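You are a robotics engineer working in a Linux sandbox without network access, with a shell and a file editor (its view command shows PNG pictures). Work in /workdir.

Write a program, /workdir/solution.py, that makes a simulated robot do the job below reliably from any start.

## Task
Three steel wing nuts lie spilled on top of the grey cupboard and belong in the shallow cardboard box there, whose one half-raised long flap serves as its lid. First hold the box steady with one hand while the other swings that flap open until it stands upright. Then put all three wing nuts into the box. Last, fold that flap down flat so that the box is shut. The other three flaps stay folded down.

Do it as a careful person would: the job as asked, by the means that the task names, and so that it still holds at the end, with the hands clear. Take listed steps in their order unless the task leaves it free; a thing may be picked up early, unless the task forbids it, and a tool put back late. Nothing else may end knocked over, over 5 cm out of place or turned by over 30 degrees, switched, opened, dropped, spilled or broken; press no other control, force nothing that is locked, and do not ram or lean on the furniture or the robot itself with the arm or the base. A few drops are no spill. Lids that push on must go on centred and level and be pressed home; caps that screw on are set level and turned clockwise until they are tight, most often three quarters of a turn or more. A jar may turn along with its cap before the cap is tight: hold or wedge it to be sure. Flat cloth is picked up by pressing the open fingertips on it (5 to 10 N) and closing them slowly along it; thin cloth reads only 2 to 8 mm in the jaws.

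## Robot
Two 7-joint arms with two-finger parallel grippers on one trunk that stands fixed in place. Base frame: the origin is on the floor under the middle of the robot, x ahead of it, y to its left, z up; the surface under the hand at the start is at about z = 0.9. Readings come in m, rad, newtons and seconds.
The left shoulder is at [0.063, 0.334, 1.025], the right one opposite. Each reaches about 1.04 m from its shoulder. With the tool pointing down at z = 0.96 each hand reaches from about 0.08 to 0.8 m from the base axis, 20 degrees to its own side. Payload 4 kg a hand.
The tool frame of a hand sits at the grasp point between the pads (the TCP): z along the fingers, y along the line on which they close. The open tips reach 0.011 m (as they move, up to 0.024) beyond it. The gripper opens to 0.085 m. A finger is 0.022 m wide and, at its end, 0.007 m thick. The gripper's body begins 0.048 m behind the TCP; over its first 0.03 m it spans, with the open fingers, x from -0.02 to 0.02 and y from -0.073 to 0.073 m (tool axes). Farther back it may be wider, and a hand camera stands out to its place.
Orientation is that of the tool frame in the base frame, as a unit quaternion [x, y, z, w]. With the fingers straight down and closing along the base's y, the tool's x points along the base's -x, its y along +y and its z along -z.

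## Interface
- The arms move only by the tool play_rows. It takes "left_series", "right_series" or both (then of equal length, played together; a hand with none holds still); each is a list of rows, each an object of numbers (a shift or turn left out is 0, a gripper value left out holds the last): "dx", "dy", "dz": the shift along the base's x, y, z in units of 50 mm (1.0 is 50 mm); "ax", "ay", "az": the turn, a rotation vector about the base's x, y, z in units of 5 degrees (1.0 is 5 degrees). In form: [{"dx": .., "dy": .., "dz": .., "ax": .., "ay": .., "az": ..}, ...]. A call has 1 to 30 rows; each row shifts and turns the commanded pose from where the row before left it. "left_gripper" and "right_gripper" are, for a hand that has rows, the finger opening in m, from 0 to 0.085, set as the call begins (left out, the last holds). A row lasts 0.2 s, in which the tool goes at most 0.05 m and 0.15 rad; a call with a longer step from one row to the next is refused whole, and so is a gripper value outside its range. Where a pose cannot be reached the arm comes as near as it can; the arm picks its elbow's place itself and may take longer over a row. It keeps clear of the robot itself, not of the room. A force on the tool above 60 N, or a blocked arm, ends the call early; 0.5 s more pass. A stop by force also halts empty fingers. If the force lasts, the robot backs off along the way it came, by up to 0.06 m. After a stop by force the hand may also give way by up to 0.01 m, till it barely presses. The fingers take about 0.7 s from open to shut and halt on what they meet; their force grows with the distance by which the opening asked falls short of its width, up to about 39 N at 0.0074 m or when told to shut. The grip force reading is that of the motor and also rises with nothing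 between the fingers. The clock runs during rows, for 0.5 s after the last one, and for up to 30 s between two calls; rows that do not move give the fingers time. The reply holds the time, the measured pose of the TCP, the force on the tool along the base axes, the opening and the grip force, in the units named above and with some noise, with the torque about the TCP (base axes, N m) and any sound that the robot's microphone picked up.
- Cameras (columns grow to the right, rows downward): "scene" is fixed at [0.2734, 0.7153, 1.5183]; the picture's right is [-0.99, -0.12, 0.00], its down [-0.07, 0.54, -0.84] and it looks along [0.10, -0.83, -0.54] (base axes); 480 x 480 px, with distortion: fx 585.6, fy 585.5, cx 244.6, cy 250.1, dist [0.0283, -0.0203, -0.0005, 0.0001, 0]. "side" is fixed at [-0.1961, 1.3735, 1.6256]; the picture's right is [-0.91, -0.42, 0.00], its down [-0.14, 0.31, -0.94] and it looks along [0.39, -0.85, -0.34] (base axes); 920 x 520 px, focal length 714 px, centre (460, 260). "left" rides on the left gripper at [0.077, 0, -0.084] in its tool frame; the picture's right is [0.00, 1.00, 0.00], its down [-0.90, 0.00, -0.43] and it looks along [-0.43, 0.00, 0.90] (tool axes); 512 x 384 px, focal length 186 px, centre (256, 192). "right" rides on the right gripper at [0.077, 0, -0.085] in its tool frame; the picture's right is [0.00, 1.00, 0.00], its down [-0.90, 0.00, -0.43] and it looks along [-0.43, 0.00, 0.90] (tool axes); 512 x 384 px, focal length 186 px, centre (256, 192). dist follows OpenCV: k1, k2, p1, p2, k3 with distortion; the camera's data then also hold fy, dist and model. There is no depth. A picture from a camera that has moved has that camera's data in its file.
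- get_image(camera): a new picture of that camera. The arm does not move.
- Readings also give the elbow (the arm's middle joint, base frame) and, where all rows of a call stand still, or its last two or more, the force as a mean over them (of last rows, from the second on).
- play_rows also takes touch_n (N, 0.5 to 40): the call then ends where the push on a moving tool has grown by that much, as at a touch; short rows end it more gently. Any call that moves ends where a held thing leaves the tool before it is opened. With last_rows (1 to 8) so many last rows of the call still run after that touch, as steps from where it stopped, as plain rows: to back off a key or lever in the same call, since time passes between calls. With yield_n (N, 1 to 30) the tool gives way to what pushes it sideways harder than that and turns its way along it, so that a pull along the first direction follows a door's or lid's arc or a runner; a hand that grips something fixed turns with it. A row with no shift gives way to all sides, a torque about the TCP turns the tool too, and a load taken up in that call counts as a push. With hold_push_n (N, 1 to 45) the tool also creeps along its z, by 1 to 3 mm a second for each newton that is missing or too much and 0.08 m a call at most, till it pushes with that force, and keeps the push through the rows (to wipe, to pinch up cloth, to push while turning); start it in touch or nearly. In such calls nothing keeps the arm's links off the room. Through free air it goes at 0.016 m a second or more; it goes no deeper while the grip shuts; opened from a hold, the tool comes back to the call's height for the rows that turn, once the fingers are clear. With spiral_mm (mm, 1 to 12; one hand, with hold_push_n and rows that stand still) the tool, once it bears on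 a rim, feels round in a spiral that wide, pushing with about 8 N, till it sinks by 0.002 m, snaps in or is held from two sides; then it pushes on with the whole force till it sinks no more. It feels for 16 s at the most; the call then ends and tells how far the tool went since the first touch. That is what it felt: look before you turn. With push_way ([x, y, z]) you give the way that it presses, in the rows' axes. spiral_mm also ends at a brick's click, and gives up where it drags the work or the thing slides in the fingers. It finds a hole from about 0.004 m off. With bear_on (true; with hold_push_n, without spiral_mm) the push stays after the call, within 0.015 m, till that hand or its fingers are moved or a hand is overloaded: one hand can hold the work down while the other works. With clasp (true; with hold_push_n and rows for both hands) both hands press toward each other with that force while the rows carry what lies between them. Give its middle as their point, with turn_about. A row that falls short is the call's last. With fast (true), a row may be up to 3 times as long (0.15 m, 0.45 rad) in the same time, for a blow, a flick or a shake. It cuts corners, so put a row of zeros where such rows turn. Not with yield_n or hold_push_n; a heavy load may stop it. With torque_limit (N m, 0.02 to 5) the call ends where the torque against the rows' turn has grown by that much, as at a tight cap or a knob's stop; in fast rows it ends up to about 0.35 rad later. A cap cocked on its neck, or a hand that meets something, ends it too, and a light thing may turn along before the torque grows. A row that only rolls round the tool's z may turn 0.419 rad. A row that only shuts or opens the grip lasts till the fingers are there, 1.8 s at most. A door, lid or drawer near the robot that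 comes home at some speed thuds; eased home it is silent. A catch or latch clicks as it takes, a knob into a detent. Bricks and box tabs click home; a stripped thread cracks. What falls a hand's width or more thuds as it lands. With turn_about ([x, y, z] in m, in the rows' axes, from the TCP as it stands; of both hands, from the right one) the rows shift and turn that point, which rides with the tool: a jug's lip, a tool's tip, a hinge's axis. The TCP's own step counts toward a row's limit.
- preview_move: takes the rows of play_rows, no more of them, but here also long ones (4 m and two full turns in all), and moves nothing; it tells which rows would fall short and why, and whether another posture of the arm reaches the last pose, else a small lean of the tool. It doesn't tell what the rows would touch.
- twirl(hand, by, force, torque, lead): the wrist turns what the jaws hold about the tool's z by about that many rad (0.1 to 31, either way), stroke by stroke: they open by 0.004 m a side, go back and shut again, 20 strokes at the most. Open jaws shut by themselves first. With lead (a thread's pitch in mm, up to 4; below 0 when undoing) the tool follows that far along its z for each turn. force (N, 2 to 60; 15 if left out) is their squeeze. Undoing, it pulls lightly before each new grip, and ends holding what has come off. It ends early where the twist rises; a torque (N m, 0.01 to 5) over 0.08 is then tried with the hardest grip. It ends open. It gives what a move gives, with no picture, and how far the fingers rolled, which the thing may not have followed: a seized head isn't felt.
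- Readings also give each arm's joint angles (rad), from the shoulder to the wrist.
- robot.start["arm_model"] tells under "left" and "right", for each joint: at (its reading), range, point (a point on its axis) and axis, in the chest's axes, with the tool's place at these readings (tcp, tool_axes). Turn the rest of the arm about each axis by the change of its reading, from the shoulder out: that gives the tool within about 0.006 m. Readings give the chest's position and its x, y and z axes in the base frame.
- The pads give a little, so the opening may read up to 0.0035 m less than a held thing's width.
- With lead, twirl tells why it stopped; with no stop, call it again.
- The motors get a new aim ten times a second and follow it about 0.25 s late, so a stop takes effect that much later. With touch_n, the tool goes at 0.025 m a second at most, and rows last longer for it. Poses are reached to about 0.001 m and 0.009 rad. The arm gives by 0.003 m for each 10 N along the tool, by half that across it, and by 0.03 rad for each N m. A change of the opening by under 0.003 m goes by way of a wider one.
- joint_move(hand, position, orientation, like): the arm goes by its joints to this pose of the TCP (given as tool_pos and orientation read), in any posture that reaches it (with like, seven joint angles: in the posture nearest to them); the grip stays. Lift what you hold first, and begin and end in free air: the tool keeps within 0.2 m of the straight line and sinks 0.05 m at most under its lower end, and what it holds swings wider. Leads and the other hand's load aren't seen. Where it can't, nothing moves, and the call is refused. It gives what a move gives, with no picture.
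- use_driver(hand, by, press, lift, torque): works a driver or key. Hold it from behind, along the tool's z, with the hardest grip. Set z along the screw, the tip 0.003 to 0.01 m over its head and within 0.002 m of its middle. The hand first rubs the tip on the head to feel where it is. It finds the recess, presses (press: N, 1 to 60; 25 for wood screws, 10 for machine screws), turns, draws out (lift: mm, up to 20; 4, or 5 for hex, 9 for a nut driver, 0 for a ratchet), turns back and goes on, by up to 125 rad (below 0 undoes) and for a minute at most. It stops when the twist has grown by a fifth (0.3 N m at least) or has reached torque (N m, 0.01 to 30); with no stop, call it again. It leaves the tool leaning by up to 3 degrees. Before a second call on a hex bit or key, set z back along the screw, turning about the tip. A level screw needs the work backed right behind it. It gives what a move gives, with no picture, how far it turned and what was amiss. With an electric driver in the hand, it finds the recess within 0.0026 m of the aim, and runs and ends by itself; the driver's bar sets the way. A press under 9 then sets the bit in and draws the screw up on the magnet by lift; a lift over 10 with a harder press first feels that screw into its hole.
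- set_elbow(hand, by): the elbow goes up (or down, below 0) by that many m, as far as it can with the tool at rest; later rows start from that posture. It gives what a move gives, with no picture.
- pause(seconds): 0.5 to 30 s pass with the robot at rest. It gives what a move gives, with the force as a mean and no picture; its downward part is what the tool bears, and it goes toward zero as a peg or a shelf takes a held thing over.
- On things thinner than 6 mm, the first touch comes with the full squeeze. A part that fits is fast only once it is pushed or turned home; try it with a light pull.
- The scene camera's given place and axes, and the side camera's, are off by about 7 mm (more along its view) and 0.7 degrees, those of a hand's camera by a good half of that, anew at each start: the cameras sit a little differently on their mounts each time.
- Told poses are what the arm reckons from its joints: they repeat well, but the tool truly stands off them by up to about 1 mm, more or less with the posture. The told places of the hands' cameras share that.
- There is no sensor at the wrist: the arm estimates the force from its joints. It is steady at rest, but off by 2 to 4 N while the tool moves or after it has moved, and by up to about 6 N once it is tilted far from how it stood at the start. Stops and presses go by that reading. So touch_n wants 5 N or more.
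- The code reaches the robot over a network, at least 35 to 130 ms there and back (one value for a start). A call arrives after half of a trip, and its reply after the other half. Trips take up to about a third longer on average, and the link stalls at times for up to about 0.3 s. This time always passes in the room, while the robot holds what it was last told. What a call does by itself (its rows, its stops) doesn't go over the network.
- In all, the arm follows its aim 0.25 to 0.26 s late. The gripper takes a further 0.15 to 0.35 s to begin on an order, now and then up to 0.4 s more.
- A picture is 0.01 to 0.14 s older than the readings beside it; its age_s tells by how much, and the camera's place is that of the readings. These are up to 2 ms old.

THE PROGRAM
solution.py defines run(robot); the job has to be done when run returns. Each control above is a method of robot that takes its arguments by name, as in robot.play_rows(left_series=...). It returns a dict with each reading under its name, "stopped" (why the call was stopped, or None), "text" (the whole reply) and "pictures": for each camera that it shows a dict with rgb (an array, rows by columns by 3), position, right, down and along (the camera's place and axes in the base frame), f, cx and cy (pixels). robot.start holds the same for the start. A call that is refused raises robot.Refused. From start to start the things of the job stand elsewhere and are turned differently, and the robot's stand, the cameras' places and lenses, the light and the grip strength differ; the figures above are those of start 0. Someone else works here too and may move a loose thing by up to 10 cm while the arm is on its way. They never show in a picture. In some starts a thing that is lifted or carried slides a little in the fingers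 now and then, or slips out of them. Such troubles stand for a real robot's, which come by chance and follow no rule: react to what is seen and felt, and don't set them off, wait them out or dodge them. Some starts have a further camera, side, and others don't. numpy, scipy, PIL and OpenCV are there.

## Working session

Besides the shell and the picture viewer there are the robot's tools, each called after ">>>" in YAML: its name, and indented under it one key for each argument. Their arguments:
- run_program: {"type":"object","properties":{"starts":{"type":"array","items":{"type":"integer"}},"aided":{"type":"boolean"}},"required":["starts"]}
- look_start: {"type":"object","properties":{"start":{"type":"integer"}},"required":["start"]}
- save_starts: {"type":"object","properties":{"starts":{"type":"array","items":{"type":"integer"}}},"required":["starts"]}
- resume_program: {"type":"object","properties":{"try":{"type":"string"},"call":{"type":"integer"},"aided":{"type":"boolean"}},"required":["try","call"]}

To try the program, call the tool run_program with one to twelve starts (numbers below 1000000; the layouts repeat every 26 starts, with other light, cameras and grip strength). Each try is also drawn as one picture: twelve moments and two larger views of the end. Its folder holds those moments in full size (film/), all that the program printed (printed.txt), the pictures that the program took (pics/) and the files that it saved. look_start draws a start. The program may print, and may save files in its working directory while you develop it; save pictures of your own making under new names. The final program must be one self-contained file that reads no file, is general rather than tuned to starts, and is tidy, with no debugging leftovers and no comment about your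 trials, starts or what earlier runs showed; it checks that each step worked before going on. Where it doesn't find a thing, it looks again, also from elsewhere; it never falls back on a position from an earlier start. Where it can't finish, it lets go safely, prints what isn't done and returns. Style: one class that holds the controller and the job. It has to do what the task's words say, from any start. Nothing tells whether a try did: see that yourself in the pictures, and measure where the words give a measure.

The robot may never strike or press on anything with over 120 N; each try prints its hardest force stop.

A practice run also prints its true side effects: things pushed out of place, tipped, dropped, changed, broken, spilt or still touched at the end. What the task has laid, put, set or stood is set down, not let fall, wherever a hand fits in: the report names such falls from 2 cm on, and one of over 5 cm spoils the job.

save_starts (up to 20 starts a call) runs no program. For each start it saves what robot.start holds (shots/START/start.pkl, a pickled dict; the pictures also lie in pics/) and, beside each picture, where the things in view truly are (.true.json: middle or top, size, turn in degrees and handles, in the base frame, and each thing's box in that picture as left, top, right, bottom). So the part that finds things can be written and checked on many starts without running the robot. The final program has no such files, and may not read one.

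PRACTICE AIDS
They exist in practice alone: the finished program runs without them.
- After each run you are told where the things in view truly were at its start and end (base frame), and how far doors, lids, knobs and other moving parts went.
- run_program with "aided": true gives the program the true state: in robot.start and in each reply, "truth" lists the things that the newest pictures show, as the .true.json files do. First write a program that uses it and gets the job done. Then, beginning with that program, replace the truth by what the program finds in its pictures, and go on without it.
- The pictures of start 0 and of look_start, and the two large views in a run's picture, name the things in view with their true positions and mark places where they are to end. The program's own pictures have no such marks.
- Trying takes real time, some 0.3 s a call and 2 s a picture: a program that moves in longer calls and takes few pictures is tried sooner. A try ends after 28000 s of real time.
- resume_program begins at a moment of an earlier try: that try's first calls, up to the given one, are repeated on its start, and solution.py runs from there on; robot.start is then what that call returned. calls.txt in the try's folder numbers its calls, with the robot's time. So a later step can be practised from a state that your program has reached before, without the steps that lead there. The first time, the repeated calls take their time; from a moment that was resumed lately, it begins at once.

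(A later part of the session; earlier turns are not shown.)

```bash
cd /workdir; cat dev/core.py
```

```text
"""Open a cardboard box, put three wing nuts into it and shut it again.

A pose is [x, y, z, lean x, lean y, yaw]: the TCP, the angle by which the fingers point
away from straight down toward the base's x and y, and the hand's turn about the vertical.
The box frame lies on the cupboard under the box's middle, with x toward the lid's hinge.
"""
import itertools

import cv2
import numpy as np
from scipy import ndimage
from scipy.optimize import minimize
from scipy.spatial.transform import Rotation

DEG = np.pi / 180
SIDE = {"left": 1, "right": -1}
OTHER = {"left": "right", "right": "left"}
CORNERS = np.array(list(itertools.product((-1, 1), repeat=3)))

# The robot.
OPEN = 0.085
WRIST_TO_TCP, UPPER_ARM, FOREARM = 0.31, 0.421, 0.314
PARK = np.array([0.28, 0.33, 1.20, 0, 0, 35 * DEG])
LOOKOUTS = [
    {"left": [0.36, 0.04, 1.20, 10 * DEG, 0, 0], "right": [0.36, -0.27, 1.20, 10 * DEG, 0, -15 * DEG]},
    {"left": [0.52, 0.13, 1.20, 15 * DEG, 0, 0], "right": [0.50, -0.20, 1.20, 15 * DEG, 0, -5 * DEG]},
    {"left": [0.50, 0.31, 1.20, 15 * DEG, 0, 20 * DEG]},
    {"left": [0.34, 0.28, 1.20, 5 * DEG, 0, 20 * DEG], "right": [0.36, -0.08, 1.20, 10 * DEG, 0, 0]},
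]

# The things of the job.
TABLE_Z = 0.9
BOX_X, BOX_Y, BOX_TOP, BOX_FLOOR = 0.105, 0.2125, 0.079, 0.008
HINGE_X, HINGE_Z, FLAP, CARD = 0.103, 0.077, 0.096, 0.004
UPRIGHT, SHUT = -2 * DEG, 90 * DEG
NUTS, NUT_SPAN, NUT_HUB = 3, 0.038, 0.012


class GiveUp(Exception):
    """A step of the job cannot be done."""


class WingNutJob:
    def __init__(self, robot):
        self.robot = robot
        self.state = dict(robot.start)
        self.shoulder = {
            hand: np.add(robot.start["chest position"], robot.start["arm_model"][hand]["point"][1]) for hand in SIDE}
        self.camera_shift = {hand: np.zeros(3) for hand in SIDE}
        self.grey = {}
        self.box = None                     # x, y, yaw, lid angle from upright
        self.clutter = np.zeros((0, 3))     # points on the other things on the cupboard
        self.obstacles = self.clutter
        self.packed = []                    # where nuts were set down, in the box frame

    # ------------------------------------------------------------------ geometry

    @staticmethod
    def axes(pose):
        """The tool's axes, as columns."""
        lean = Rotation.from_rotvec([pose[4], -pose[3], 0])
        return (lean * Rotation.from_rotvec([0, 0, pose[5]])).as_matrix() * [-1, 1, -1]

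    def backed_off(self, pose, distance):
        return pose - np.r_[distance * self.axes(pose)[:, 2], 0, 0, 0]

    @staticmethod
    def finger_reach(width):
        """How far the fingertips stand beyond the TCP at this opening."""
        return np.sqrt(0.0575 ** 2 - (width / 2 - 0.0055) ** 2) - 0.033

    def hand_blocks(self, width):
        """Middles and half sizes of blocks that enclose the hand, in the tool frame."""
        tip, pad = self.finger_reach(width), width / 2
        finger = [(-0.011, 0.011, pad, pad + 0.008, tip - 0.012, tip),
                  (-0.011, 0.011, pad, pad + 0.015, tip - 0.036, tip - 0.012),
                  (-0.019, 0.019, pad - 0.012, max(pad + 0.033, 0.047), -0.04, tip - 0.036),
                  (-0.02, 0.02, 0, 0.064 + 0.11 * width, -0.095, -0.04)]
        mirrored = [(x0, x1, -y1, -y0, z0, z1) for x0, x1, y0, y1, z0, z1 in finger]
        body = [(-0.033, 0.033, -0.04, 0.04, -0.095, -0.062),
                (-0.045, 0.045, -0.045, 0.045, -0.36, -0.09),
                (-0.06, -0.03, -0.02, 0.02, -0.13, -0.08),
                (0.058, 0.092, -0.022, 0.022, -0.118, -0.076),
                (0.035, 0.102, -0.022, 0.022, -0.125, -0.09),
                (0.03, 0.092, -0.047, 0.047, -0.165, -0.13)]
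        limits = np.reshape(finger + mirrored + body, (-1, 3, 2))
        return limits.mean(2), np.diff(limits)[..., 0] / 2

    def tips_at(self, point, turn, width):
        """The pose with this lean and yaw that has the pads round the point and their lowest corner at its height."""
        axes = self.axes(np.r_[0, 0, 0, turn])
        reach = self.finger_reach(width)
        tcp = point - axes[:, 2] * (reach - 0.006)
        tcp[2] = point[2] - axes[2, 2] * reach + abs(axes[2, 0]) * 0.011 + abs(axes[2, 1]) * (width / 2 + 0.007)
        return np.r_[tcp, turn]

    def from_box(self, points, box=None):
        x, y, yaw = (self.box if box is None else box)[:3]
        cos, sin = np.cos(yaw), np.sin(yaw)
        return np.asarray(points) @ [[cos, sin, 0], [-sin, cos, 0], [0, 0, 1]] + [x, y, TABLE_Z]

    def to_box(self, points):
        x, y, yaw = self.box[:3]
        cos, sin = np.cos(yaw), np.sin(yaw)
        return (np.asarray(points) - [x, y, TABLE_Z]) @ [[cos, -sin, 0], [sin, cos, 0], [0, 0, 1]]

    def box_turn(self, lean_x, lean_y, yaw):
        """A lean and yaw given in the box frame, in the base frame."""
        cos, sin = np.cos(self.box[2]), np.sin(self.box[2])
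        return np.array([cos * lean_x - sin * lean_y, sin * lean_x + cos * lean_y, yaw + self.box[2]])

    @staticmethod
    def on_lid(angle, out, y, off):
        """The point so far out from the hinge and so far off the lid's outer side, in the box frame."""
        return [HINGE_X - out * np.sin(angle) + off * np.cos(angle), y, HINGE_Z + out * np.cos(angle) + off * np.sin(angle)]

    def box_surface(self):
        """Points on the box's walls, its folded flaps and its lid."""
        xs, ys = np.linspace(-BOX_X, BOX_X, 29), np.linspace(-BOX_Y, BOX_Y, 57)
        heights = np.linspace(0.012, BOX_TOP - CARD, 7)
        points = [(x, y, z) for x in xs[[0, -1]] for y in ys for z in heights]
        points += [(x, y, z) for x in xs for y in ys[[0, -1]] for z in heights]
        points += [(x, y, BOX_TOP) for x in np.linspace(-BOX_X, FLAP - HINGE_X, 13) for y in ys]
        points += [(x, side * y, BOX_TOP - CARD) for x in xs[13:] for side in (-1, 1)
                   for y in np.linspace(BOX_Y - FLAP - CARD / 2, BOX_Y, 13)]
        points += [self.on_lid(self.box[3], out, y, -CARD / 2) for out in np.linspace(0, FLAP, 13) for y in ys]
        return self.from_box(points)

    @staticmethod
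    def between(start, goal, step, turn):
        """Evenly spaced poses after the start, up to the goal."""
        change = goal - start
        angle = np.linalg.norm(change[3:5]) + abs(change[5])
        count = int(np.ceil(max(np.linalg.norm(change[:3]) / step, angle / turn, 1)))
        return [start + change * k / count for k in range(1, count + 1)]

    def clearance(self, path, width, points=None):
        """The least distance between the hand and the obstacles along a path of poses."""
        points = self.obstacles if points is None else points
        middles, halves = self.hand_blocks(width)
        poses = [path[0]] + [p for a, b in zip(path, path[1:]) for p in self.between(a, b, 0.02, 0.2)]
        least = 0.05
        for pose in poses:
            local = (points - pose[:3]) @ self.axes(pose)
            local = local[(np.abs(local[:, 0] - 0.02) < 0.11) & (np.abs(local[:, 1]) < 0.105) & (local[:, 2] < 0.06)]
            if len(local):
                outside = np.maximum(np.abs(local[:, None] - middles) - halves, 0)
                least = min(least, np.sqrt((outside ** 2).sum(2).min()))
            if least == 0:
                break
        return least

    def comfortable(self, hand, pose):
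        """Whether the arm reaches the pose with the elbow up and the wrist short of its stops."""
        pointing = self.axes(pose)[:, 2]
        wrist = pose[:3] - WRIST_TO_TCP * pointing - self.shoulder[hand]
        distance, bearing = np.linalg.norm(wrist), np.arctan2(wrist[1], wrist[0])
        if not 0.27 < distance < 0.715:
            return False
        bend = np.arccos((FOREARM ** 2 + distance ** 2 - UPPER_ARM ** 2) / (2 * FOREARM * distance))
        slope = np.arcsin(wrist[2] / distance) - bend
        forearm = [np.cos(slope) * np.cos(bearing), np.cos(slope) * np.sin(bearing), np.sin(slope)]
        return np.dot(forearm, pointing) > np.cos(1.98) and 0.2 < SIDE[hand] * (pose[5] - bearing) < 5.5

    # ------------------------------------------------------------------ motion

    def pose(self, hand):
        axes = Rotation.from_quat(self.state[f"{hand}_orientation"]).as_matrix()
        lean = axes[:2, 2] / np.sinc(np.arccos(np.clip(-axes[2, 2], -1, 1)) / np.pi)
        level = Rotation.from_rotvec([-lean[1], lean[0], 0]).apply(axes[:, 1])
        yaw = SIDE[hand] * np.arctan2(-level[0], level[1])
        return np.r_[self.state[f"{hand}_tool_pos"], lean, SIDE[hand] * ((yaw + np.pi / 2) % (2 * np.pi) - np.pi / 2)]

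    def width(self, hand):
        return self.state[f"{hand}_gripper_width"]

    def rows(self, hand, path, step, turn):
        rows, last = [], self.pose(hand)
        for goal in path:
            for pose in self.between(last, np.asarray(goal), step, turn):
                spin = Rotation.from_matrix(self.axes(pose) @ self.axes(last).T).as_rotvec()
                values = np.r_[(pose[:3] - last[:3]) / 0.05, spin / (5 * DEG)]
                rows.append(dict(zip(("dx", "dy", "dz", "ax", "ay", "az"), values.tolist())))
                last = pose
        return rows

    def play(self, series, opening=None, **options):
        """Play rows for one hand or both; returns why they were stopped, or None."""
        count = max(len(rows) for rows in series.values())
        series = {hand: rows + [{"dz": 0}] * (count - len(rows)) for hand, rows in series.items()}
        if opening is not None:
            options.update({f"{hand}_gripper": float(np.clip(opening, 0, OPEN)) for hand in series})
        for first in range(0, count, 30):
            chunk = {f"{hand}_series": rows[first:first + 30] for hand, rows in series.items()}
            self.state.update(self.robot.play_rows(**chunk, **options))
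            if self.state["stopped"]:
                break
        return self.state["stopped"]

    def move(self, hand, path, opening=None, step=0.035, **options):
        return self.play({hand: self.rows(hand, path, step, 0.13)}, opening, **options)

    def grip(self, hand, opening, **options):
        return self.play({hand: [{"dz": 0}] * 5}, opening, **options)

    def reachable(self, hand, path):
        rows = self.rows(hand, path, 0.5, 1.0)
        return f"{hand} hand would fall short" not in self.robot.preview_move(**{f"{hand}_series": rows})

    def route(self, hand, start, goal, width):
        """The lowest clear path between two poses: straight, or up, across and down. None if there is none."""
        margin = min(0.012, self.clearance([start], width) - 0.002, self.clearance([goal], width) - 0.002)
        paths = [[goal]]
        for height in TABLE_Z + np.array([0.13, 0.17, 0.22, 0.27, 0.31]):
            rise = [[p + [0, 0, lift, 0, 0, 0], self.backed_off(p, lift / -self.axes(p)[2, 2])]
                    for p, lift in ((p, max(height - p[2], 0)) for p in (start, goal))]
            paths += [[up, down, goal] for up, down in itertools.product(*rise)]
        for path in paths:
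            if (all(self.comfortable(hand, p) for p in path[:-1] if not np.allclose(p, start))
                    and self.clearance([start] + path, width) > max(margin, 0)):
                return path
        return None

    def travel(self, goals, opening=None):
        """Take one hand or both to these poses, clear of the box and the other things."""
        series = {}
        for hand, goal in goals.items():
            start, goal = self.pose(hand), np.asarray(goal, float)
            path = self.route(hand, start, goal, max(self.width(hand), opening or 0))
            if path is None:
                path = [np.r_[p[:2], max(p[2], PARK[2]), p[3:]] for p in (self.backed_off(start, 0.03), goal)] + [goal]
            series[hand] = self.rows(hand, path, 0.04, 0.13)
        stopped = self.play(series, opening)
        return not stopped and all(np.linalg.norm(self.pose(hand)[:3] - goal[:3]) < 0.005 for hand, goal in goals.items())

    def park(self, *hands):
        goals = {hand: PARK * [1, SIDE[hand], 1, 1, 1, SIDE[hand]] for hand in hands}
        goals = {hand: goal for hand, goal in goals.items() if np.abs(self.pose(hand) - goal).max() > 0.02}
        if goals:
            self.travel(goals)

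    # ------------------------------------------------------------------ pictures

    @staticmethod
    def project(view, points):
        """Pixel coordinates of points, with (0, 0) at the first pixel's middle; far outside for points behind."""
        local = (np.asarray(points) - view["position"]) @ np.array([view["right"], view["down"], view["along"]]).T
        pixels = view["f"] * local[..., :2] / np.maximum(local[..., 2:], 0.005) + [view["cx"] - 0.5, view["cy"] - 0.5]
        return pixels.astype(np.float32)

    def sample(self, view, image, points):
        """The image's values at a 2-D array of points; 0 outside the picture."""
        return cv2.remap(image, self.project(view, points), None, cv2.INTER_LINEAR)

    def outline(self, view, solids):
        """The picture's cover, from 0 to 1, by convex solids given by their corners."""
        mask = np.zeros(view["rgb"].shape[:2], np.uint8)
        for corners in solids:
            pixels = np.clip(self.project(view, corners), -2000, 2000)
            cv2.fillConvexPoly(mask, cv2.convexHull((pixels * 16).astype(np.int32)), 255, cv2.LINE_AA, 4)
        return mask * np.float32(1 / 255)

    def box_solids(self, box):
        body = CORNERS * [BOX_X, BOX_Y, HINGE_Z / 2] + [0, 0, HINGE_Z / 2]
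        lid = [self.on_lid(box[3], FLAP * (1 + a) / 2, (BOX_Y - CARD / 2) * b, CARD / 2 * c) for a, b, c in CORNERS]
        return [self.from_box(body, box), self.from_box(lid, box)]

    @staticmethod
    def colours(rgb, blur):
        """Log brightness, yellowness and redness of each pixel."""
        logs = np.log(cv2.GaussianBlur(rgb.astype(np.float32), (0, 0), blur) + 2)
        return logs @ np.float32([[1 / 3, 0.5, 1], [1 / 3, 0.5, -1], [1 / 3, -1, 0]])

    def calibrate(self, hand):
        """Take the cupboard's grey from the first picture, and the camera's place from the open pads in it."""
        view, pose, pad = self.robot.start["pictures"][hand], self.pose(hand), self.width(hand) / 2
        axes = self.axes(pose)
        top = np.stack(np.meshgrid(np.arange(0.35, 0.65, 0.01), np.arange(-0.25, 0.3, 0.01), TABLE_Z), -1)[:, :, 0]
        seen = self.sample(view, self.colours(view["rgb"], 1), top).reshape(-1, 3)
        seen = seen[(seen[:, 1] < 0.3) & (seen[:, 0] > np.percentile(seen[:, 0], 90) - 0.7)]
        self.grey[hand] = np.median(seen, 0)

        edges = []      # points on the pads' edges, each with the way toward its brighter side
        for side in (-1, 1):
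            edges += [([0.0097, side * (pad + 0.002), z], [0, side, 0]) for z in np.linspace(-0.025, 0.008, 12)]
            edges += [([0.0097, side * (pad + y), -0.027], [0, 0, 1]) for y in np.linspace(0.003, 0.006, 5)]
            edges += [([x, side * (pad + 0.0003), 0.01], [0, -side, 1]) for x in np.linspace(-0.008, 0.009, 5)]
< truncated lines 289-300 >
...hift[hand] = shift

    def look(self, hand):
        """A new picture from a hand, with its colours relative to the cupboard and the part no hand covers."""
        view = dict(self.robot.get_image(camera=hand)["pictures"][hand], hand=hand)
        view["position"] = view["position"] + self.axes(self.pose(hand)) @ self.camera_shift[hand]
        solids = []
        for name in SIDE:
            pose = self.pose(name)
            for middle, half in zip(*self.hand_blocks(self.width(name))):
                corners = pose[:3] + (middle + CORNERS * half) @ self.axes(pose).T
                ahead = (corners - view["position"]) @ view["along"] > 0.015
                if ahead.sum() >= 4 and (name != hand or middle[0] < 0.01):
                    solids.append(corners[ahead])
        view["free"] = 1 - cv2.dilate(self.outline(view, solids), np.ones((7, 7)))
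        view["colours"] = self.colours(view["rgb"], 0.8) - self.grey[hand]
        return view

    # ------------------------------------------------------------------ finding things

    @staticmethod
    def cardboard(view):
        """Per pixel: 1 for cardboard, -1 for what lies behind it, 0 for what may stand in front."""
        yellow, red = view["colours"][..., 1], view["colours"][..., 2]
        vote = np.clip((yellow - 0.58) / 0.1, -1, 1)
        vote[(yellow > 0.58) & (red < 0.18 * yellow)] = -1
        vote[red > 0.45 * yellow + 0.1] = 0
        return vote * view["free"]

    def find_box(self, views):
        """Fit the box's place, turn and lid angle to the cardboard in the views. Returns whether it matches."""
        votes = [self.cardboard(view) for view in views]
        scale = np.array([0.01, 0.01, 0.05, 0.15])

        def misfit(scaled):
            solids = self.box_solids(scaled * scale)
            return -sum(np.vdot(self.outline(view, solids), vote) for view, vote in zip(views, votes))

        def refine(guess, size):
            simplex = guess / scale + size * np.vstack([np.zeros(4), np.eye(4)])
            options = {"initial_simplex": simplex, "xatol": 0.02, "fatol": 2, "maxfev": 300}
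            return minimize(misfit, simplex[0], method="Nelder-Mead", options=options).x * scale

        box = self.box
        if box is None:
            plane = np.stack(np.meshgrid(np.arange(0.25, 0.95, 0.01), np.arange(-0.55, 0.55, 0.01), TABLE_Z + BOX_TOP), -1)[:, :, 0]
            seen = sum(self.sample(view, vote, plane) for view, vote in zip(views, votes)) > 0.5
            if not seen.any():
                return False
            box = np.r_[np.median(plane[seen], 0)[:2], 0, 45 * DEG]
        box = refine(box, 2)
        box = min((np.r_[box[:3], lid] for lid in np.arange(-20, 91, 5) * DEG), key=lambda b: misfit(b / scale))
        box = refine(box, 0.4)
        covered = sum(np.vdot(self.outline(view, self.box_solids(box)), np.abs(vote)) for view, vote in zip(views, votes))
        self.match = -misfit(box / scale) / max(covered, 3000)
        if self.match < 0.7:
            return False
        self.box = box
        self.obstacles = np.vstack([self.box_surface(), self.clutter])
        return True

    def find_clutter(self, views):
        pass

    def find_nuts(self, views):
        return []

    def measure_nut(self, view, nut):
        return None

    def survey(self):
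        """Look over the cupboard from several places; finds the box and the other things, returns the loose nuts."""
        views = []
        for goals in LOOKOUTS:
            self.travel(goals, OPEN)
            views += [self.look(hand) for hand in goals]
        if not self.find_box(views):
            self.box, last = None, self.box
            if not self.find_box(views):
                self.box = last
                raise GiveUp("the box was not found")
        self.find_clutter(views)
        return self.find_nuts(views)

    def look_at_box(self, hand):
        """Look at the whole box and its lid from in front. Returns whether it was seen."""
        self.travel({hand: np.r_[self.from_box([-0.16, 0.06 * SIDE[hand], 0.29]), self.box_turn(25 * DEG, 0, 0)]})
        return self.find_box([self.look(hand)])

    # ------------------------------------------------------------------ the lid

    def lid_pose(self, angle, off, lean, edge):
        """The right hand's pose with its shut fingertips' far (-1) or near (1) edge so far off the lid."""
        turn = self.box_turn(lean, 0, 0)
        tip = self.axes(np.r_[0, 0, 0, turn]) @ [0.011 * edge, 0, self.finger_reach(0)]
        return np.r_[self.from_box(self.on_lid(angle, FLAP - 0.019, -0.1, off)) - tip, turn]

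    def hold_box(self):
        """Grip the box's near upper edge with the left hand and bear down on it. Returns whether it holds."""
        lean, width = 40 * DEG, 0.04
        turn = self.box_turn(lean, 0, 90 * DEG)
        for _ in range(4):
            before = self.box
            tips = self.from_box([width / 2 * np.cos(lean) - BOX_X - 0.003, 0.11, BOX_TOP - width / 2 * np.sin(lean)])
            hold = self.backed_off(np.r_[tips, turn], self.finger_reach(width))
            self.travel({"left": hold + [-0.01, 0, 0.04, 0, 0, 0]}, width)
            if self.find_box([self.look("right")]) and np.abs(self.box - before)[:2].max() < 0.008:
                break
        else:
            return False
        self.move("left", [hold + [0, 0, 0.01, 0, 0, 0]], step=0.01)
        touched = self.move("left", [hold - [0, 0, 0.012, 0, 0, 0]], step=0.0015, touch_n=6)
        if not touched or self.pose("left")[2] > hold[2] + 0.008:
            return False
        self.grip("left", width - 0.009, hold_push_n=12, push_way=[0, 0, -1], bear_on=True)
        return self.state["left_wrist_force"][2] > 6

    def let_go_of_box(self):
        self.move("left", [self.pose("left") + [-0.012, 0, 0.045, 0, 0, 0]], 0.045, step=0.012)

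    def open_lid(self):
        """Hold the box with the left hand while the right pushes the lid upright from below."""
        beyond = 0
        for _ in range(4):
            self.look_at_box("right")
            if self.hold_box():
                break
            self.let_go_of_box()
        else:
            raise GiveUp("the box could not be held")
        for _ in range(4):
            start = self.box[3]
            under = self.lid_pose(start, -0.016, 45 * DEG, -1)
            self.travel({"right": self.backed_off(under, 0.07)}, 0)
            self.move("right", [under], step=0.015)
            arc = np.linspace(start, UPRIGHT - beyond, 12)
            self.move("right", [self.lid_pose(a, -CARD / 2, 45 * DEG, -1) for a in arc], touch_n=20)
            self.move("right", [self.backed_off(self.pose("right"), 0.05)], step=0.02)
            if self.look_at_box("right") and self.box[3] < 4 * DEG:
                self.let_go_of_box()
                return
            beyond = np.clip(beyond + self.box[3] - UPRIGHT, 0, 20 * DEG)
        raise GiveUp("the lid does not stand upright")

    def shut_lid(self):
        """Draw the lid down from behind with the right hand's fingertips and press it flat."""
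        self.park("left")
        for attempt in range(5):
            if not self.look_at_box("right"):
                self.survey()
                self.park("left")
            if attempt and self.box[3] > 82 * DEG:
                return
            start = min(self.box[3], 70 * DEG)
            behind = self.lid_pose(start, 0.023, 30 * DEG, 1)
            self.travel({"right": self.backed_off(behind, 0.05)}, 0)
            self.move("right", [behind], step=0.008, touch_n=8)
            arc = np.linspace(start, 80 * DEG, 18)
            self.move("right", [self.lid_pose(a, CARD / 2, 30 * DEG, 1) for a in arc], touch_n=15)
            self.move("right", [self.lid_pose(SHUT, -0.008, 30 * DEG, 1)], step=0.0008, touch_n=7 + 4 * attempt)
            self.move("right", [self.pose("right") + [0, 0, 0.05, 0, 0, 0]], step=0.015)
        raise GiveUp("the lid does not stay shut")

    # ------------------------------------------------------------------ the nuts

    def plan_grasp(self, hand, nut, others):
        """The best clear grasp of a nut [x, y, z under it, wing direction]: its cost, pose and opening."""
        now = self.pose(hand)
        near = self.obstacles[np.linalg.norm(self.obstacles[:, :2] - nut[:2], axis=1) < 0.25]
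        near = np.vstack([near] + [other[:3] + [r * np.cos(other[3]), r * np.sin(other[3]), 0.012]
                                   for other in others for r in (-0.018, 0, 0.018)])
        options = []
        for askew, penalty in ((0, 0), (15, 1), (-15, 1), (30, 3), (-30, 3), (90, 6), (78, 8), (102, 8), (45, 9), (-45, 9)):
            taken = max(NUT_HUB, NUT_SPAN * abs(np.sin(askew * DEG)) + 0.004)
            for half_turns, lean, roll in itertools.product(range(-2, 3), (0, 12, -12, 24, -24), (0, 8, -8)):
                yaw = nut[3] + askew * DEG + half_turns * np.pi
                if not -60 * DEG < SIDE[hand] * yaw < 240 * DEG:
                    continue
                tilt = DEG * np.array([lean * np.cos(yaw) - roll * np.sin(yaw), lean * np.sin(yaw) + roll * np.cos(yaw)])
                pose = self.tips_at(nut[:3] + [0, 0, 0.002], np.r_[tilt, yaw], NUT_SPAN if askew > 60 else NUT_HUB)
                cost = penalty + abs(lean) / 8 + abs(roll) / 3 + abs(yaw) / 2 + np.abs(pose - now)[3:].sum()
                options.append((cost, pose, taken + 0.02))
        best = np.inf, None, None
        for cost, pose, opening in sorted(options, key=lambda option: option[0]):
            if cost >= best[0]:
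                break
            path = [pose, self.backed_off(pose, 0.11)]
            if all(self.comfortable(hand, p) for p in path):
                room = self.clearance(path, opening, near)
                cost += 1000 * max(0.016 - room, 0)
                if room > 0.002 and cost < best[0]:
                    best = cost, pose, opening
        return best

    def plan_drop(self, hand, width):
        """The best pose for setting a nut on the box's floor, away from those there, with its cost."""
        now, options = self.pose(hand), []
        places = itertools.product((0.03, 0.042, 0.054), np.linspace(-0.06, 0.06, 11))
        turns = itertools.product((0, 10, 20), (0, 12, -12, 24, -24), (0, 12, 180))
        for (x, y), (lean_x, lean_y, yaw) in itertools.product(places, turns):
            turn = self.box_turn(lean_x * DEG, lean_y * DEG, SIDE[hand] * yaw * DEG)
            crowding = sum(max(0.035 + width / 2 - np.hypot(x - px, y - py), 0) for px, py in self.packed)
            cost = (lean_x + abs(lean_y)) / 8 + abs(turn[2] - now[5]) + (yaw > 90) * 3 + 400 * crowding - 60 * abs(y)
            options.append((cost, [x, y, BOX_FLOOR], turn))
        best = np.inf, None
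        near = self.obstacles[np.abs(self.to_box(self.obstacles)[:, 1]) < 0.22]
        for cost, place, turn in sorted(options, key=lambda option: option[0]):
            if cost >= best[0]:
                break
            pose = self.tips_at(self.from_box(place), turn, width)
            path = [pose, self.backed_off(pose, 0.11)]
            if all(self.comfortable(hand, p) for p in path):
                room = self.clearance(path, width + 0.012, near)
                cost += 1500 * max(0.01 - room, 0)
                if room > 0.003 and cost < best[0]:
                    best = cost, pose
        return best

    def holding(self, hand):
        return 0.004 < self.width(hand) < NUT_SPAN + 0.005

    def pick(self, hand, nut, others):
        """Close in on a nut, looking again just above it, and lift it. Returns whether the hand has it."""
        for _ in range(5):
            _, grasp, opening = self.plan_grasp(hand, nut, others)
            if grasp is None:
                return False
            hover = self.backed_off(grasp, 0.06)
            change = np.abs(hover - self.pose(hand))
            if change[:3].max() < 0.008 and change[3:].max() < 0.2 and abs(self.width(hand) - opening) < 0.008:
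                break
            self.travel({hand: hover}, opening)
            nut = self.measure_nut(self.look(hand), nut)
            if nut is None:
                return False
        else:
            return False
        self.move(hand, [self.backed_off(grasp, 0.035)], opening, step=0.012)
        self.move(hand, [grasp], step=0.005, touch_n=8)
        if self.pose(hand)[2] < grasp[2] + 0.004:
            self.grip(hand, 0)
            if self.holding(hand):
                self.move(hand, [self.backed_off(grasp, 0.03)], step=0.01)
                if self.holding(hand):
                    return True
            self.grip(hand, opening)
        self.move(hand, [hover], step=0.015)
        return False

    def place(self, hand):
        """Carry the held nut into the box and set it down on its floor. Returns whether it got there."""
        for _ in range(4):
            before, width = self.box, self.width(hand)
            _, drop = self.plan_drop(hand, width)
            if drop is None:
                raise GiveUp("the hand does not fit into the box")
            above = self.backed_off(drop, 0.11)
            self.travel({hand: above})
            if not self.holding(hand):
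                return False
            self.move(hand, [self.backed_off(drop, 0.025)], step=0.012, touch_n=10)
            if self.holding(hand):
                self.move(hand, [drop], step=0.003, touch_n=6)
            held, down = self.holding(hand), self.pose(hand)[2] < drop[2] + 0.018
            if held and down:
                self.grip(hand, self.width(hand) + 0.014)
                self.packed.append(self.to_box(drop[:3])[:2])
            self.move(hand, [above], step=0.02)
            if down or not held:
                return held
            self.look_at_box(hand)
        raise GiveUp("the way into the box is blocked")

    def pack_nuts(self, nuts):
        for _ in range(12):
            if len(self.packed) >= NUTS:
                return
            if not nuts:
                nuts = self.survey()
                continue
            nut, nuts = nuts[0], nuts[1:]
            costs = {hand: self.plan_grasp(hand, nut, nuts)[0] + self.plan_drop(hand, NUT_HUB)[0] for hand in SIDE}
            hand = min(costs, key=costs.get)
            if np.isfinite(costs[hand]):
                self.park(OTHER[hand])
                if not (self.pick(hand, nut, nuts) and self.place(hand)):
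                    nuts = []

    # ------------------------------------------------------------------ the job

    def run(self):
        try:
            for hand in SIDE:
                self.calibrate(hand)
            self.survey()
            self.open_lid()
            self.pack_nuts(self.survey())
            self.shut_lid()
        except (GiveUp, self.robot.Refused) as reason:
            print(f"Not done: {reason}.")
        self.park(*SIDE)


def run(robot):
    WingNutJob(robot).run()
```

```bash
cd /workdir; cat dev/hooks.py dev/build.sh dev/show.py dev/truth.py dev/geo.py dev/mont.py; ls runs; ls runs/006_start13
```

```text
# ---- development hooks
import pickle, time, traceback
np.set_printoptions(precision=3, suppress=True, linewidth=200)
class Dev(WingNutJob):
    n = 0
    truth = {}
    def note(self, r):
        T = r.get("truth")
        if T: self.truth = T
    def log(self, *a):
        print("%6.1f" % self.state["t"], *a, file=open("log.txt", "a"))
    def tb(self):
        if not self.truth: return ""
        b = [t for t in self.truth if t["name"] == "sample carton" and "centre" in t]
        l = [t["now"] for t in self.truth if "front flap" in t["name"]]
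        return (b[0]["centre"][:2], b[0]["yaw"] - 90, l) if b else l
    def play(self, series, opening=None, **o):
        r = super().play(series, opening, **o)
        self.note(self.state)
        txt = self.state["text"]
        extra = [l for l in txt.split("\n") if l.startswith("heard") or "short" in l]
        for h in series:
            self.log("  play", h, len(series[h]), opening, o.get("touch_n"), self.pose(h) / [1, 1, 1, DEG, DEG, DEG], "w", self.width(h), "F", self.state[h + "_wrist_force"], "J", np.round(self.state[h + "_joint angles"], 1), "E%.2f" % self.state[h + "_elbow"][2], (r or "").replace("the force on the tool changed by as much as was asked", "TOUCH").split(";")[0][:140], *extra)
        return r
    def look(self, hand):
        real = self.robot.get_image
        v = super().look(hand)
        Dev.n += 1
        self.log("look", Dev.n, hand)
        if SAVE:
            keep = {k: x for k, x in v.items() if k not in ("colours",)}
            keep["free"] = (v["free"] * 255).astype(np.uint8)
            import inspect
            pickle.dump(dict(view=keep, grey=self.grey[hand], truth=self.robot.truth, box=self.box, by=inspect.stack()[1].function, poses={h: self.pose(h) for h in SIDE}, widths={h: self.width(h) for h in SIDE}, packed=list(self.packed)), open("v%03d.pkl" % Dev.n, "wb"))
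        if self.robot.truth: self.truth = self.robot.truth
        return v
    def find_box(self, views, *a, **k):
        t = time.process_time(); r = super().find_box(views, *a, **k)
        self.log("box", r, len(views), None if self.box is None else self.box / [1, 1, DEG, DEG], "match %.2f" % self.match, "true", self.tb(), "%.1fs" % (time.process_time() - t))
        return r
    def plan_grasp(self, hand, nut, others):
        t = time.process_time(); r = super().plan_grasp(hand, nut, others)
        self.log("grasp", hand, nut / [1, 1, 1, DEG], "none" if r[1] is None else "%.1f %s w%.3f room %.3f" % (r[0], r[1] / [1, 1, 1, DEG, DEG, DEG], r[2], self.clearance([r[1], self.backed_off(r[1], .11)], r[2])), "%.1fs" % (time.process_time() - t))
        return r
    def plan_drop(self, hand, width):
        t = time.process_time(); r = super().plan_drop(hand, width)
        self.log("drop", hand, width, "none" if r[1] is None else "%.1f %s %s room %.3f" % (r[0], self.to_box(r[1][:3]), r[1][3:] / DEG, self.clearance([r[1], self.backed_off(r[1], .11)], width + .012)), "%.1fs" % (time.process_time() - t))
        return r
    def route(self, *a):
        r = super().route(*a)
        if r is None: self.log("NO ROUTE", a[0], a[1], a[2])
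        return r
    def true_nuts(self):
        return [np.array([*t["centre"][:2], t["foot_top_z"][0], t["yaw"] * DEG]) for t in self.truth if t["name"] == "wing nut"]
    def find_nuts(self, views):
        if not CHEAT:
            t = time.process_time(); r = super().find_nuts(views)
            self.log("nuts", [n / [1, 1, 1, DEG] for n in r], "%.1fs" % (time.process_time() - t)); return r
        N = [n for n in self.true_nuts() if n[2] > 0.95 or (np.abs(self.to_box(n[:3])[:2]) > [BOX_X, BOX_Y]).any()]
        for n in N: n[3] = (n[3] + np.pi / 2) % np.pi - np.pi / 2
        return sorted(N, key=lambda n: n[1])
    def measure_nut(self, view, nut, *a):
        if not CHEAT:
            t = time.process_time(); r = super().measure_nut(view, nut, *a)
            self.log("nut", None if r is None else r / [1, 1, 1, DEG], "%.1fs" % (time.process_time() - t)); return r
        n = min(self.true_nuts(), key=lambda n: np.linalg.norm(n[:2] - nut[:2]))
        n[3] = (n[3] + np.pi / 2) % np.pi - np.pi / 2
        return n if np.linalg.norm(n[:2] - nut[:2]) < 0.12 else None
    def find_clutter(self, views):
        if not CHEAT:
            t = time.process_time(); super().find_clutter(views)
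            self.log("clutter", len(self.clutter), "%.1fs" % (time.process_time() - t)); return
        P = []
        for t in self.robot.start["truth"]:
            if t["name"] in ("measuring jug", "glue remover spray"):
                g = np.stack(np.meshgrid(*[np.linspace(-1, 1, 9)] * 3), -1).reshape(-1, 3) * np.array(t["size"])[[1, 0, 2]] / 2
                if "jug" in t["name"]: g[:, 0] *= np.where(g[:, 1] < -0.04, 0.2, 1)
                P.append(g + t["centre"])
        self.clutter = np.vstack(P); self.obstacles = np.vstack([self.box_surface(), self.clutter])
    def place(self, hand):
        r = super().place(hand)
        self.log("PLACED", r)
        if CHEAT: self.look(hand)
        return r
    def pick(self, *a):
        r = super().pick(*a); self.log("PICKED", r, self.width(a[0])); return r

class Spy:
    def __init__(self, r): self._r = r; self.truth = r.start.get("truth")
    def __getattr__(self, k): return getattr(self._r, k)
    def get_image(self, **k):
        r = self._r.get_image(**k); self.truth = r.get("truth"); return r

def run(robot):
    Dev(Spy(robot)).run()
#!/bin/bash
# build.sh CHEAT SAVE  -> dev build ; build.sh final -> clean
cd /workdir/dev
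if [ "$1" = final ]; then cp core.py ../solution.py; else cat core.py hooks.py > ../solution.py; echo "CHEAT, SAVE = $1, $2" >> ../solution.py; fi
python3 -c "import ast;ast.parse(open('/workdir/solution.py').read())"
import sys,cv2,numpy as np,glob,json
from mont import mont
def load(f):
    p=json.load(open(f[:-4]+'.json'))
    for k in('position','right','down','along'): p[k]=np.array(p[k])
    p['rgb']=cv2.imread(f)[...,::-1].copy(); return p
if __name__=='__main__':
    run=sys.argv[1]; cols=int(sys.argv[2]); sc=float(sys.argv[3])
    ims=[]
    for n in sys.argv[4:]:
        for f in sorted(glob.glob(f'/workdir/runs/{run}*/pics/{n}*.png')):
            im=np.clip(cv2.imread(f)*1.6,0,255).astype(np.uint8)
            cv2.putText(im,f.split('/')[-1][:-4],(5,18),0,0.6,(0,255,255),1); ims.append(im)
    mont(ims,cols,'/workdir/dev/a.png',sc)
import json,glob,pickle
import numpy as np
def truth(s):
    T={}
    for f in sorted(glob.glob(f'/workdir/shots/{s}/pics/*.true.json')):
        for t in json.load(open(f))['things']:
            if 'centre' not in t: t['centre']=t.get('top')
            T[(t['name'],str(t['centre']))]=t
    return list(T.values())
def start(s):
    return pickle.load(open(f'/workdir/shots/{s}/start.pkl','rb'))
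if __name__=='__main__':
  for s in range(26):
    d=start(s)
    print('=====',s,list(d['pictures']),d['left_tool_pos'],d['right_tool_pos'])
    for t in sorted(truth(s),key=lambda t:t['name']):
        if 'pivot' in t:
            if 'carton' in t['name']: print('  ',t['name'][14:],'piv',t['pivot'],'ax',t['axis'],t['now'],t['handles'])
        else: print('  ',t['name'],t['centre'],t.get('size'),t.get('yaw'),t.get('tilt'),t.get('foot_top_z'))
import numpy as np,cv2
def proj(p,P):
    P=np.asarray(P,float)-np.asarray(p['position'])
    z=P@np.asarray(p['along']); x=P@np.asarray(p['right'])/z; y=P@np.asarray(p['down'])/z
    if 'dist' in p:
        k1,k2,p1,p2,k3=p['dist']; r=x*x+y*y; k=1+k1*r+k2*r*r+k3*r**3
        x,y=x*k+2*p1*x*y+p2*(r+2*x*x),y*k+p1*(r+2*y*y)+2*p2*x*y
    return np.stack([p['cx']+p['f']*x,p['cy']+p.get('fy',p['f'])*y],-1)
def ortho(p,z,x0=0.2,x1=0.95,y0=-0.55,y1=0.65,res=0.001):
    xs=np.arange(x0,x1,res); ys=np.arange(y0,y1,res)
    X,Y=np.meshgrid(xs,ys,indexing='ij')
    uv=proj(p,np.stack([X,Y,np.full_like(X,z)],-1)).astype(np.float32)
    return cv2.remap(p['rgb'],uv[...,0]-0.5,uv[...,1]-0.5,cv2.INTER_CUBIC)
import sys,cv2,numpy as np
from truth import *
def mont(ims,cols,out,scale=1):
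    h=max(i.shape[0] for i in ims); w=max(i.shape[1] for i in ims)
    rows=(len(ims)+cols-1)//cols
    M=np.zeros((rows*h,cols*w,3),np.uint8)
    for k,i in enumerate(ims):
        M[k//cols*h:k//cols*h+i.shape[0],k%cols*w:k%cols*w+i.shape[1]]=i
    if scale!=1: M=cv2.resize(M,None,fx=scale,fy=scale,interpolation=cv2.INTER_AREA if scale<1 else cv2.INTER_CUBIC)
    cv2.imwrite(out,M)
if __name__=='__main__':
    cam=sys.argv[1]; a,b=int(sys.argv[2]),int(sys.argv[3])
    ims=[]
    for s in range(a,b):
        im=start(s)['pictures'][cam]['rgb'][...,::-1].copy()
        cv2.putText(im,str(s),(5,25),0,0.8,(0,255,255),2); ims.append(im)
    mont(ims,4,f'/workdir/dev/m_{cam}_{a}.png')
003_start10
004_start10
005_start1
006_start0
006_start11
006_start13
006_start15
006_start22
006_start9
calls.txt
film
film.png
log.txt
pics
printed.txt
solution.py
v001.pkl
v002.pkl
v003.pkl
v004.pkl
v005.pkl
v006.pkl
v007.pkl
v008.pkl
v009.pkl
v010.pkl
v011.pkl
v012.pkl
v013.pkl
v014.pkl
v015.pkl
v016.pkl
v017.pkl
v018.pkl
v019.pkl
v020.pkl
v021.pkl
v022.pkl
v023.pkl
v024.pkl
v025.pkl
v026.pkl
v027.pkl
v028.pkl
```

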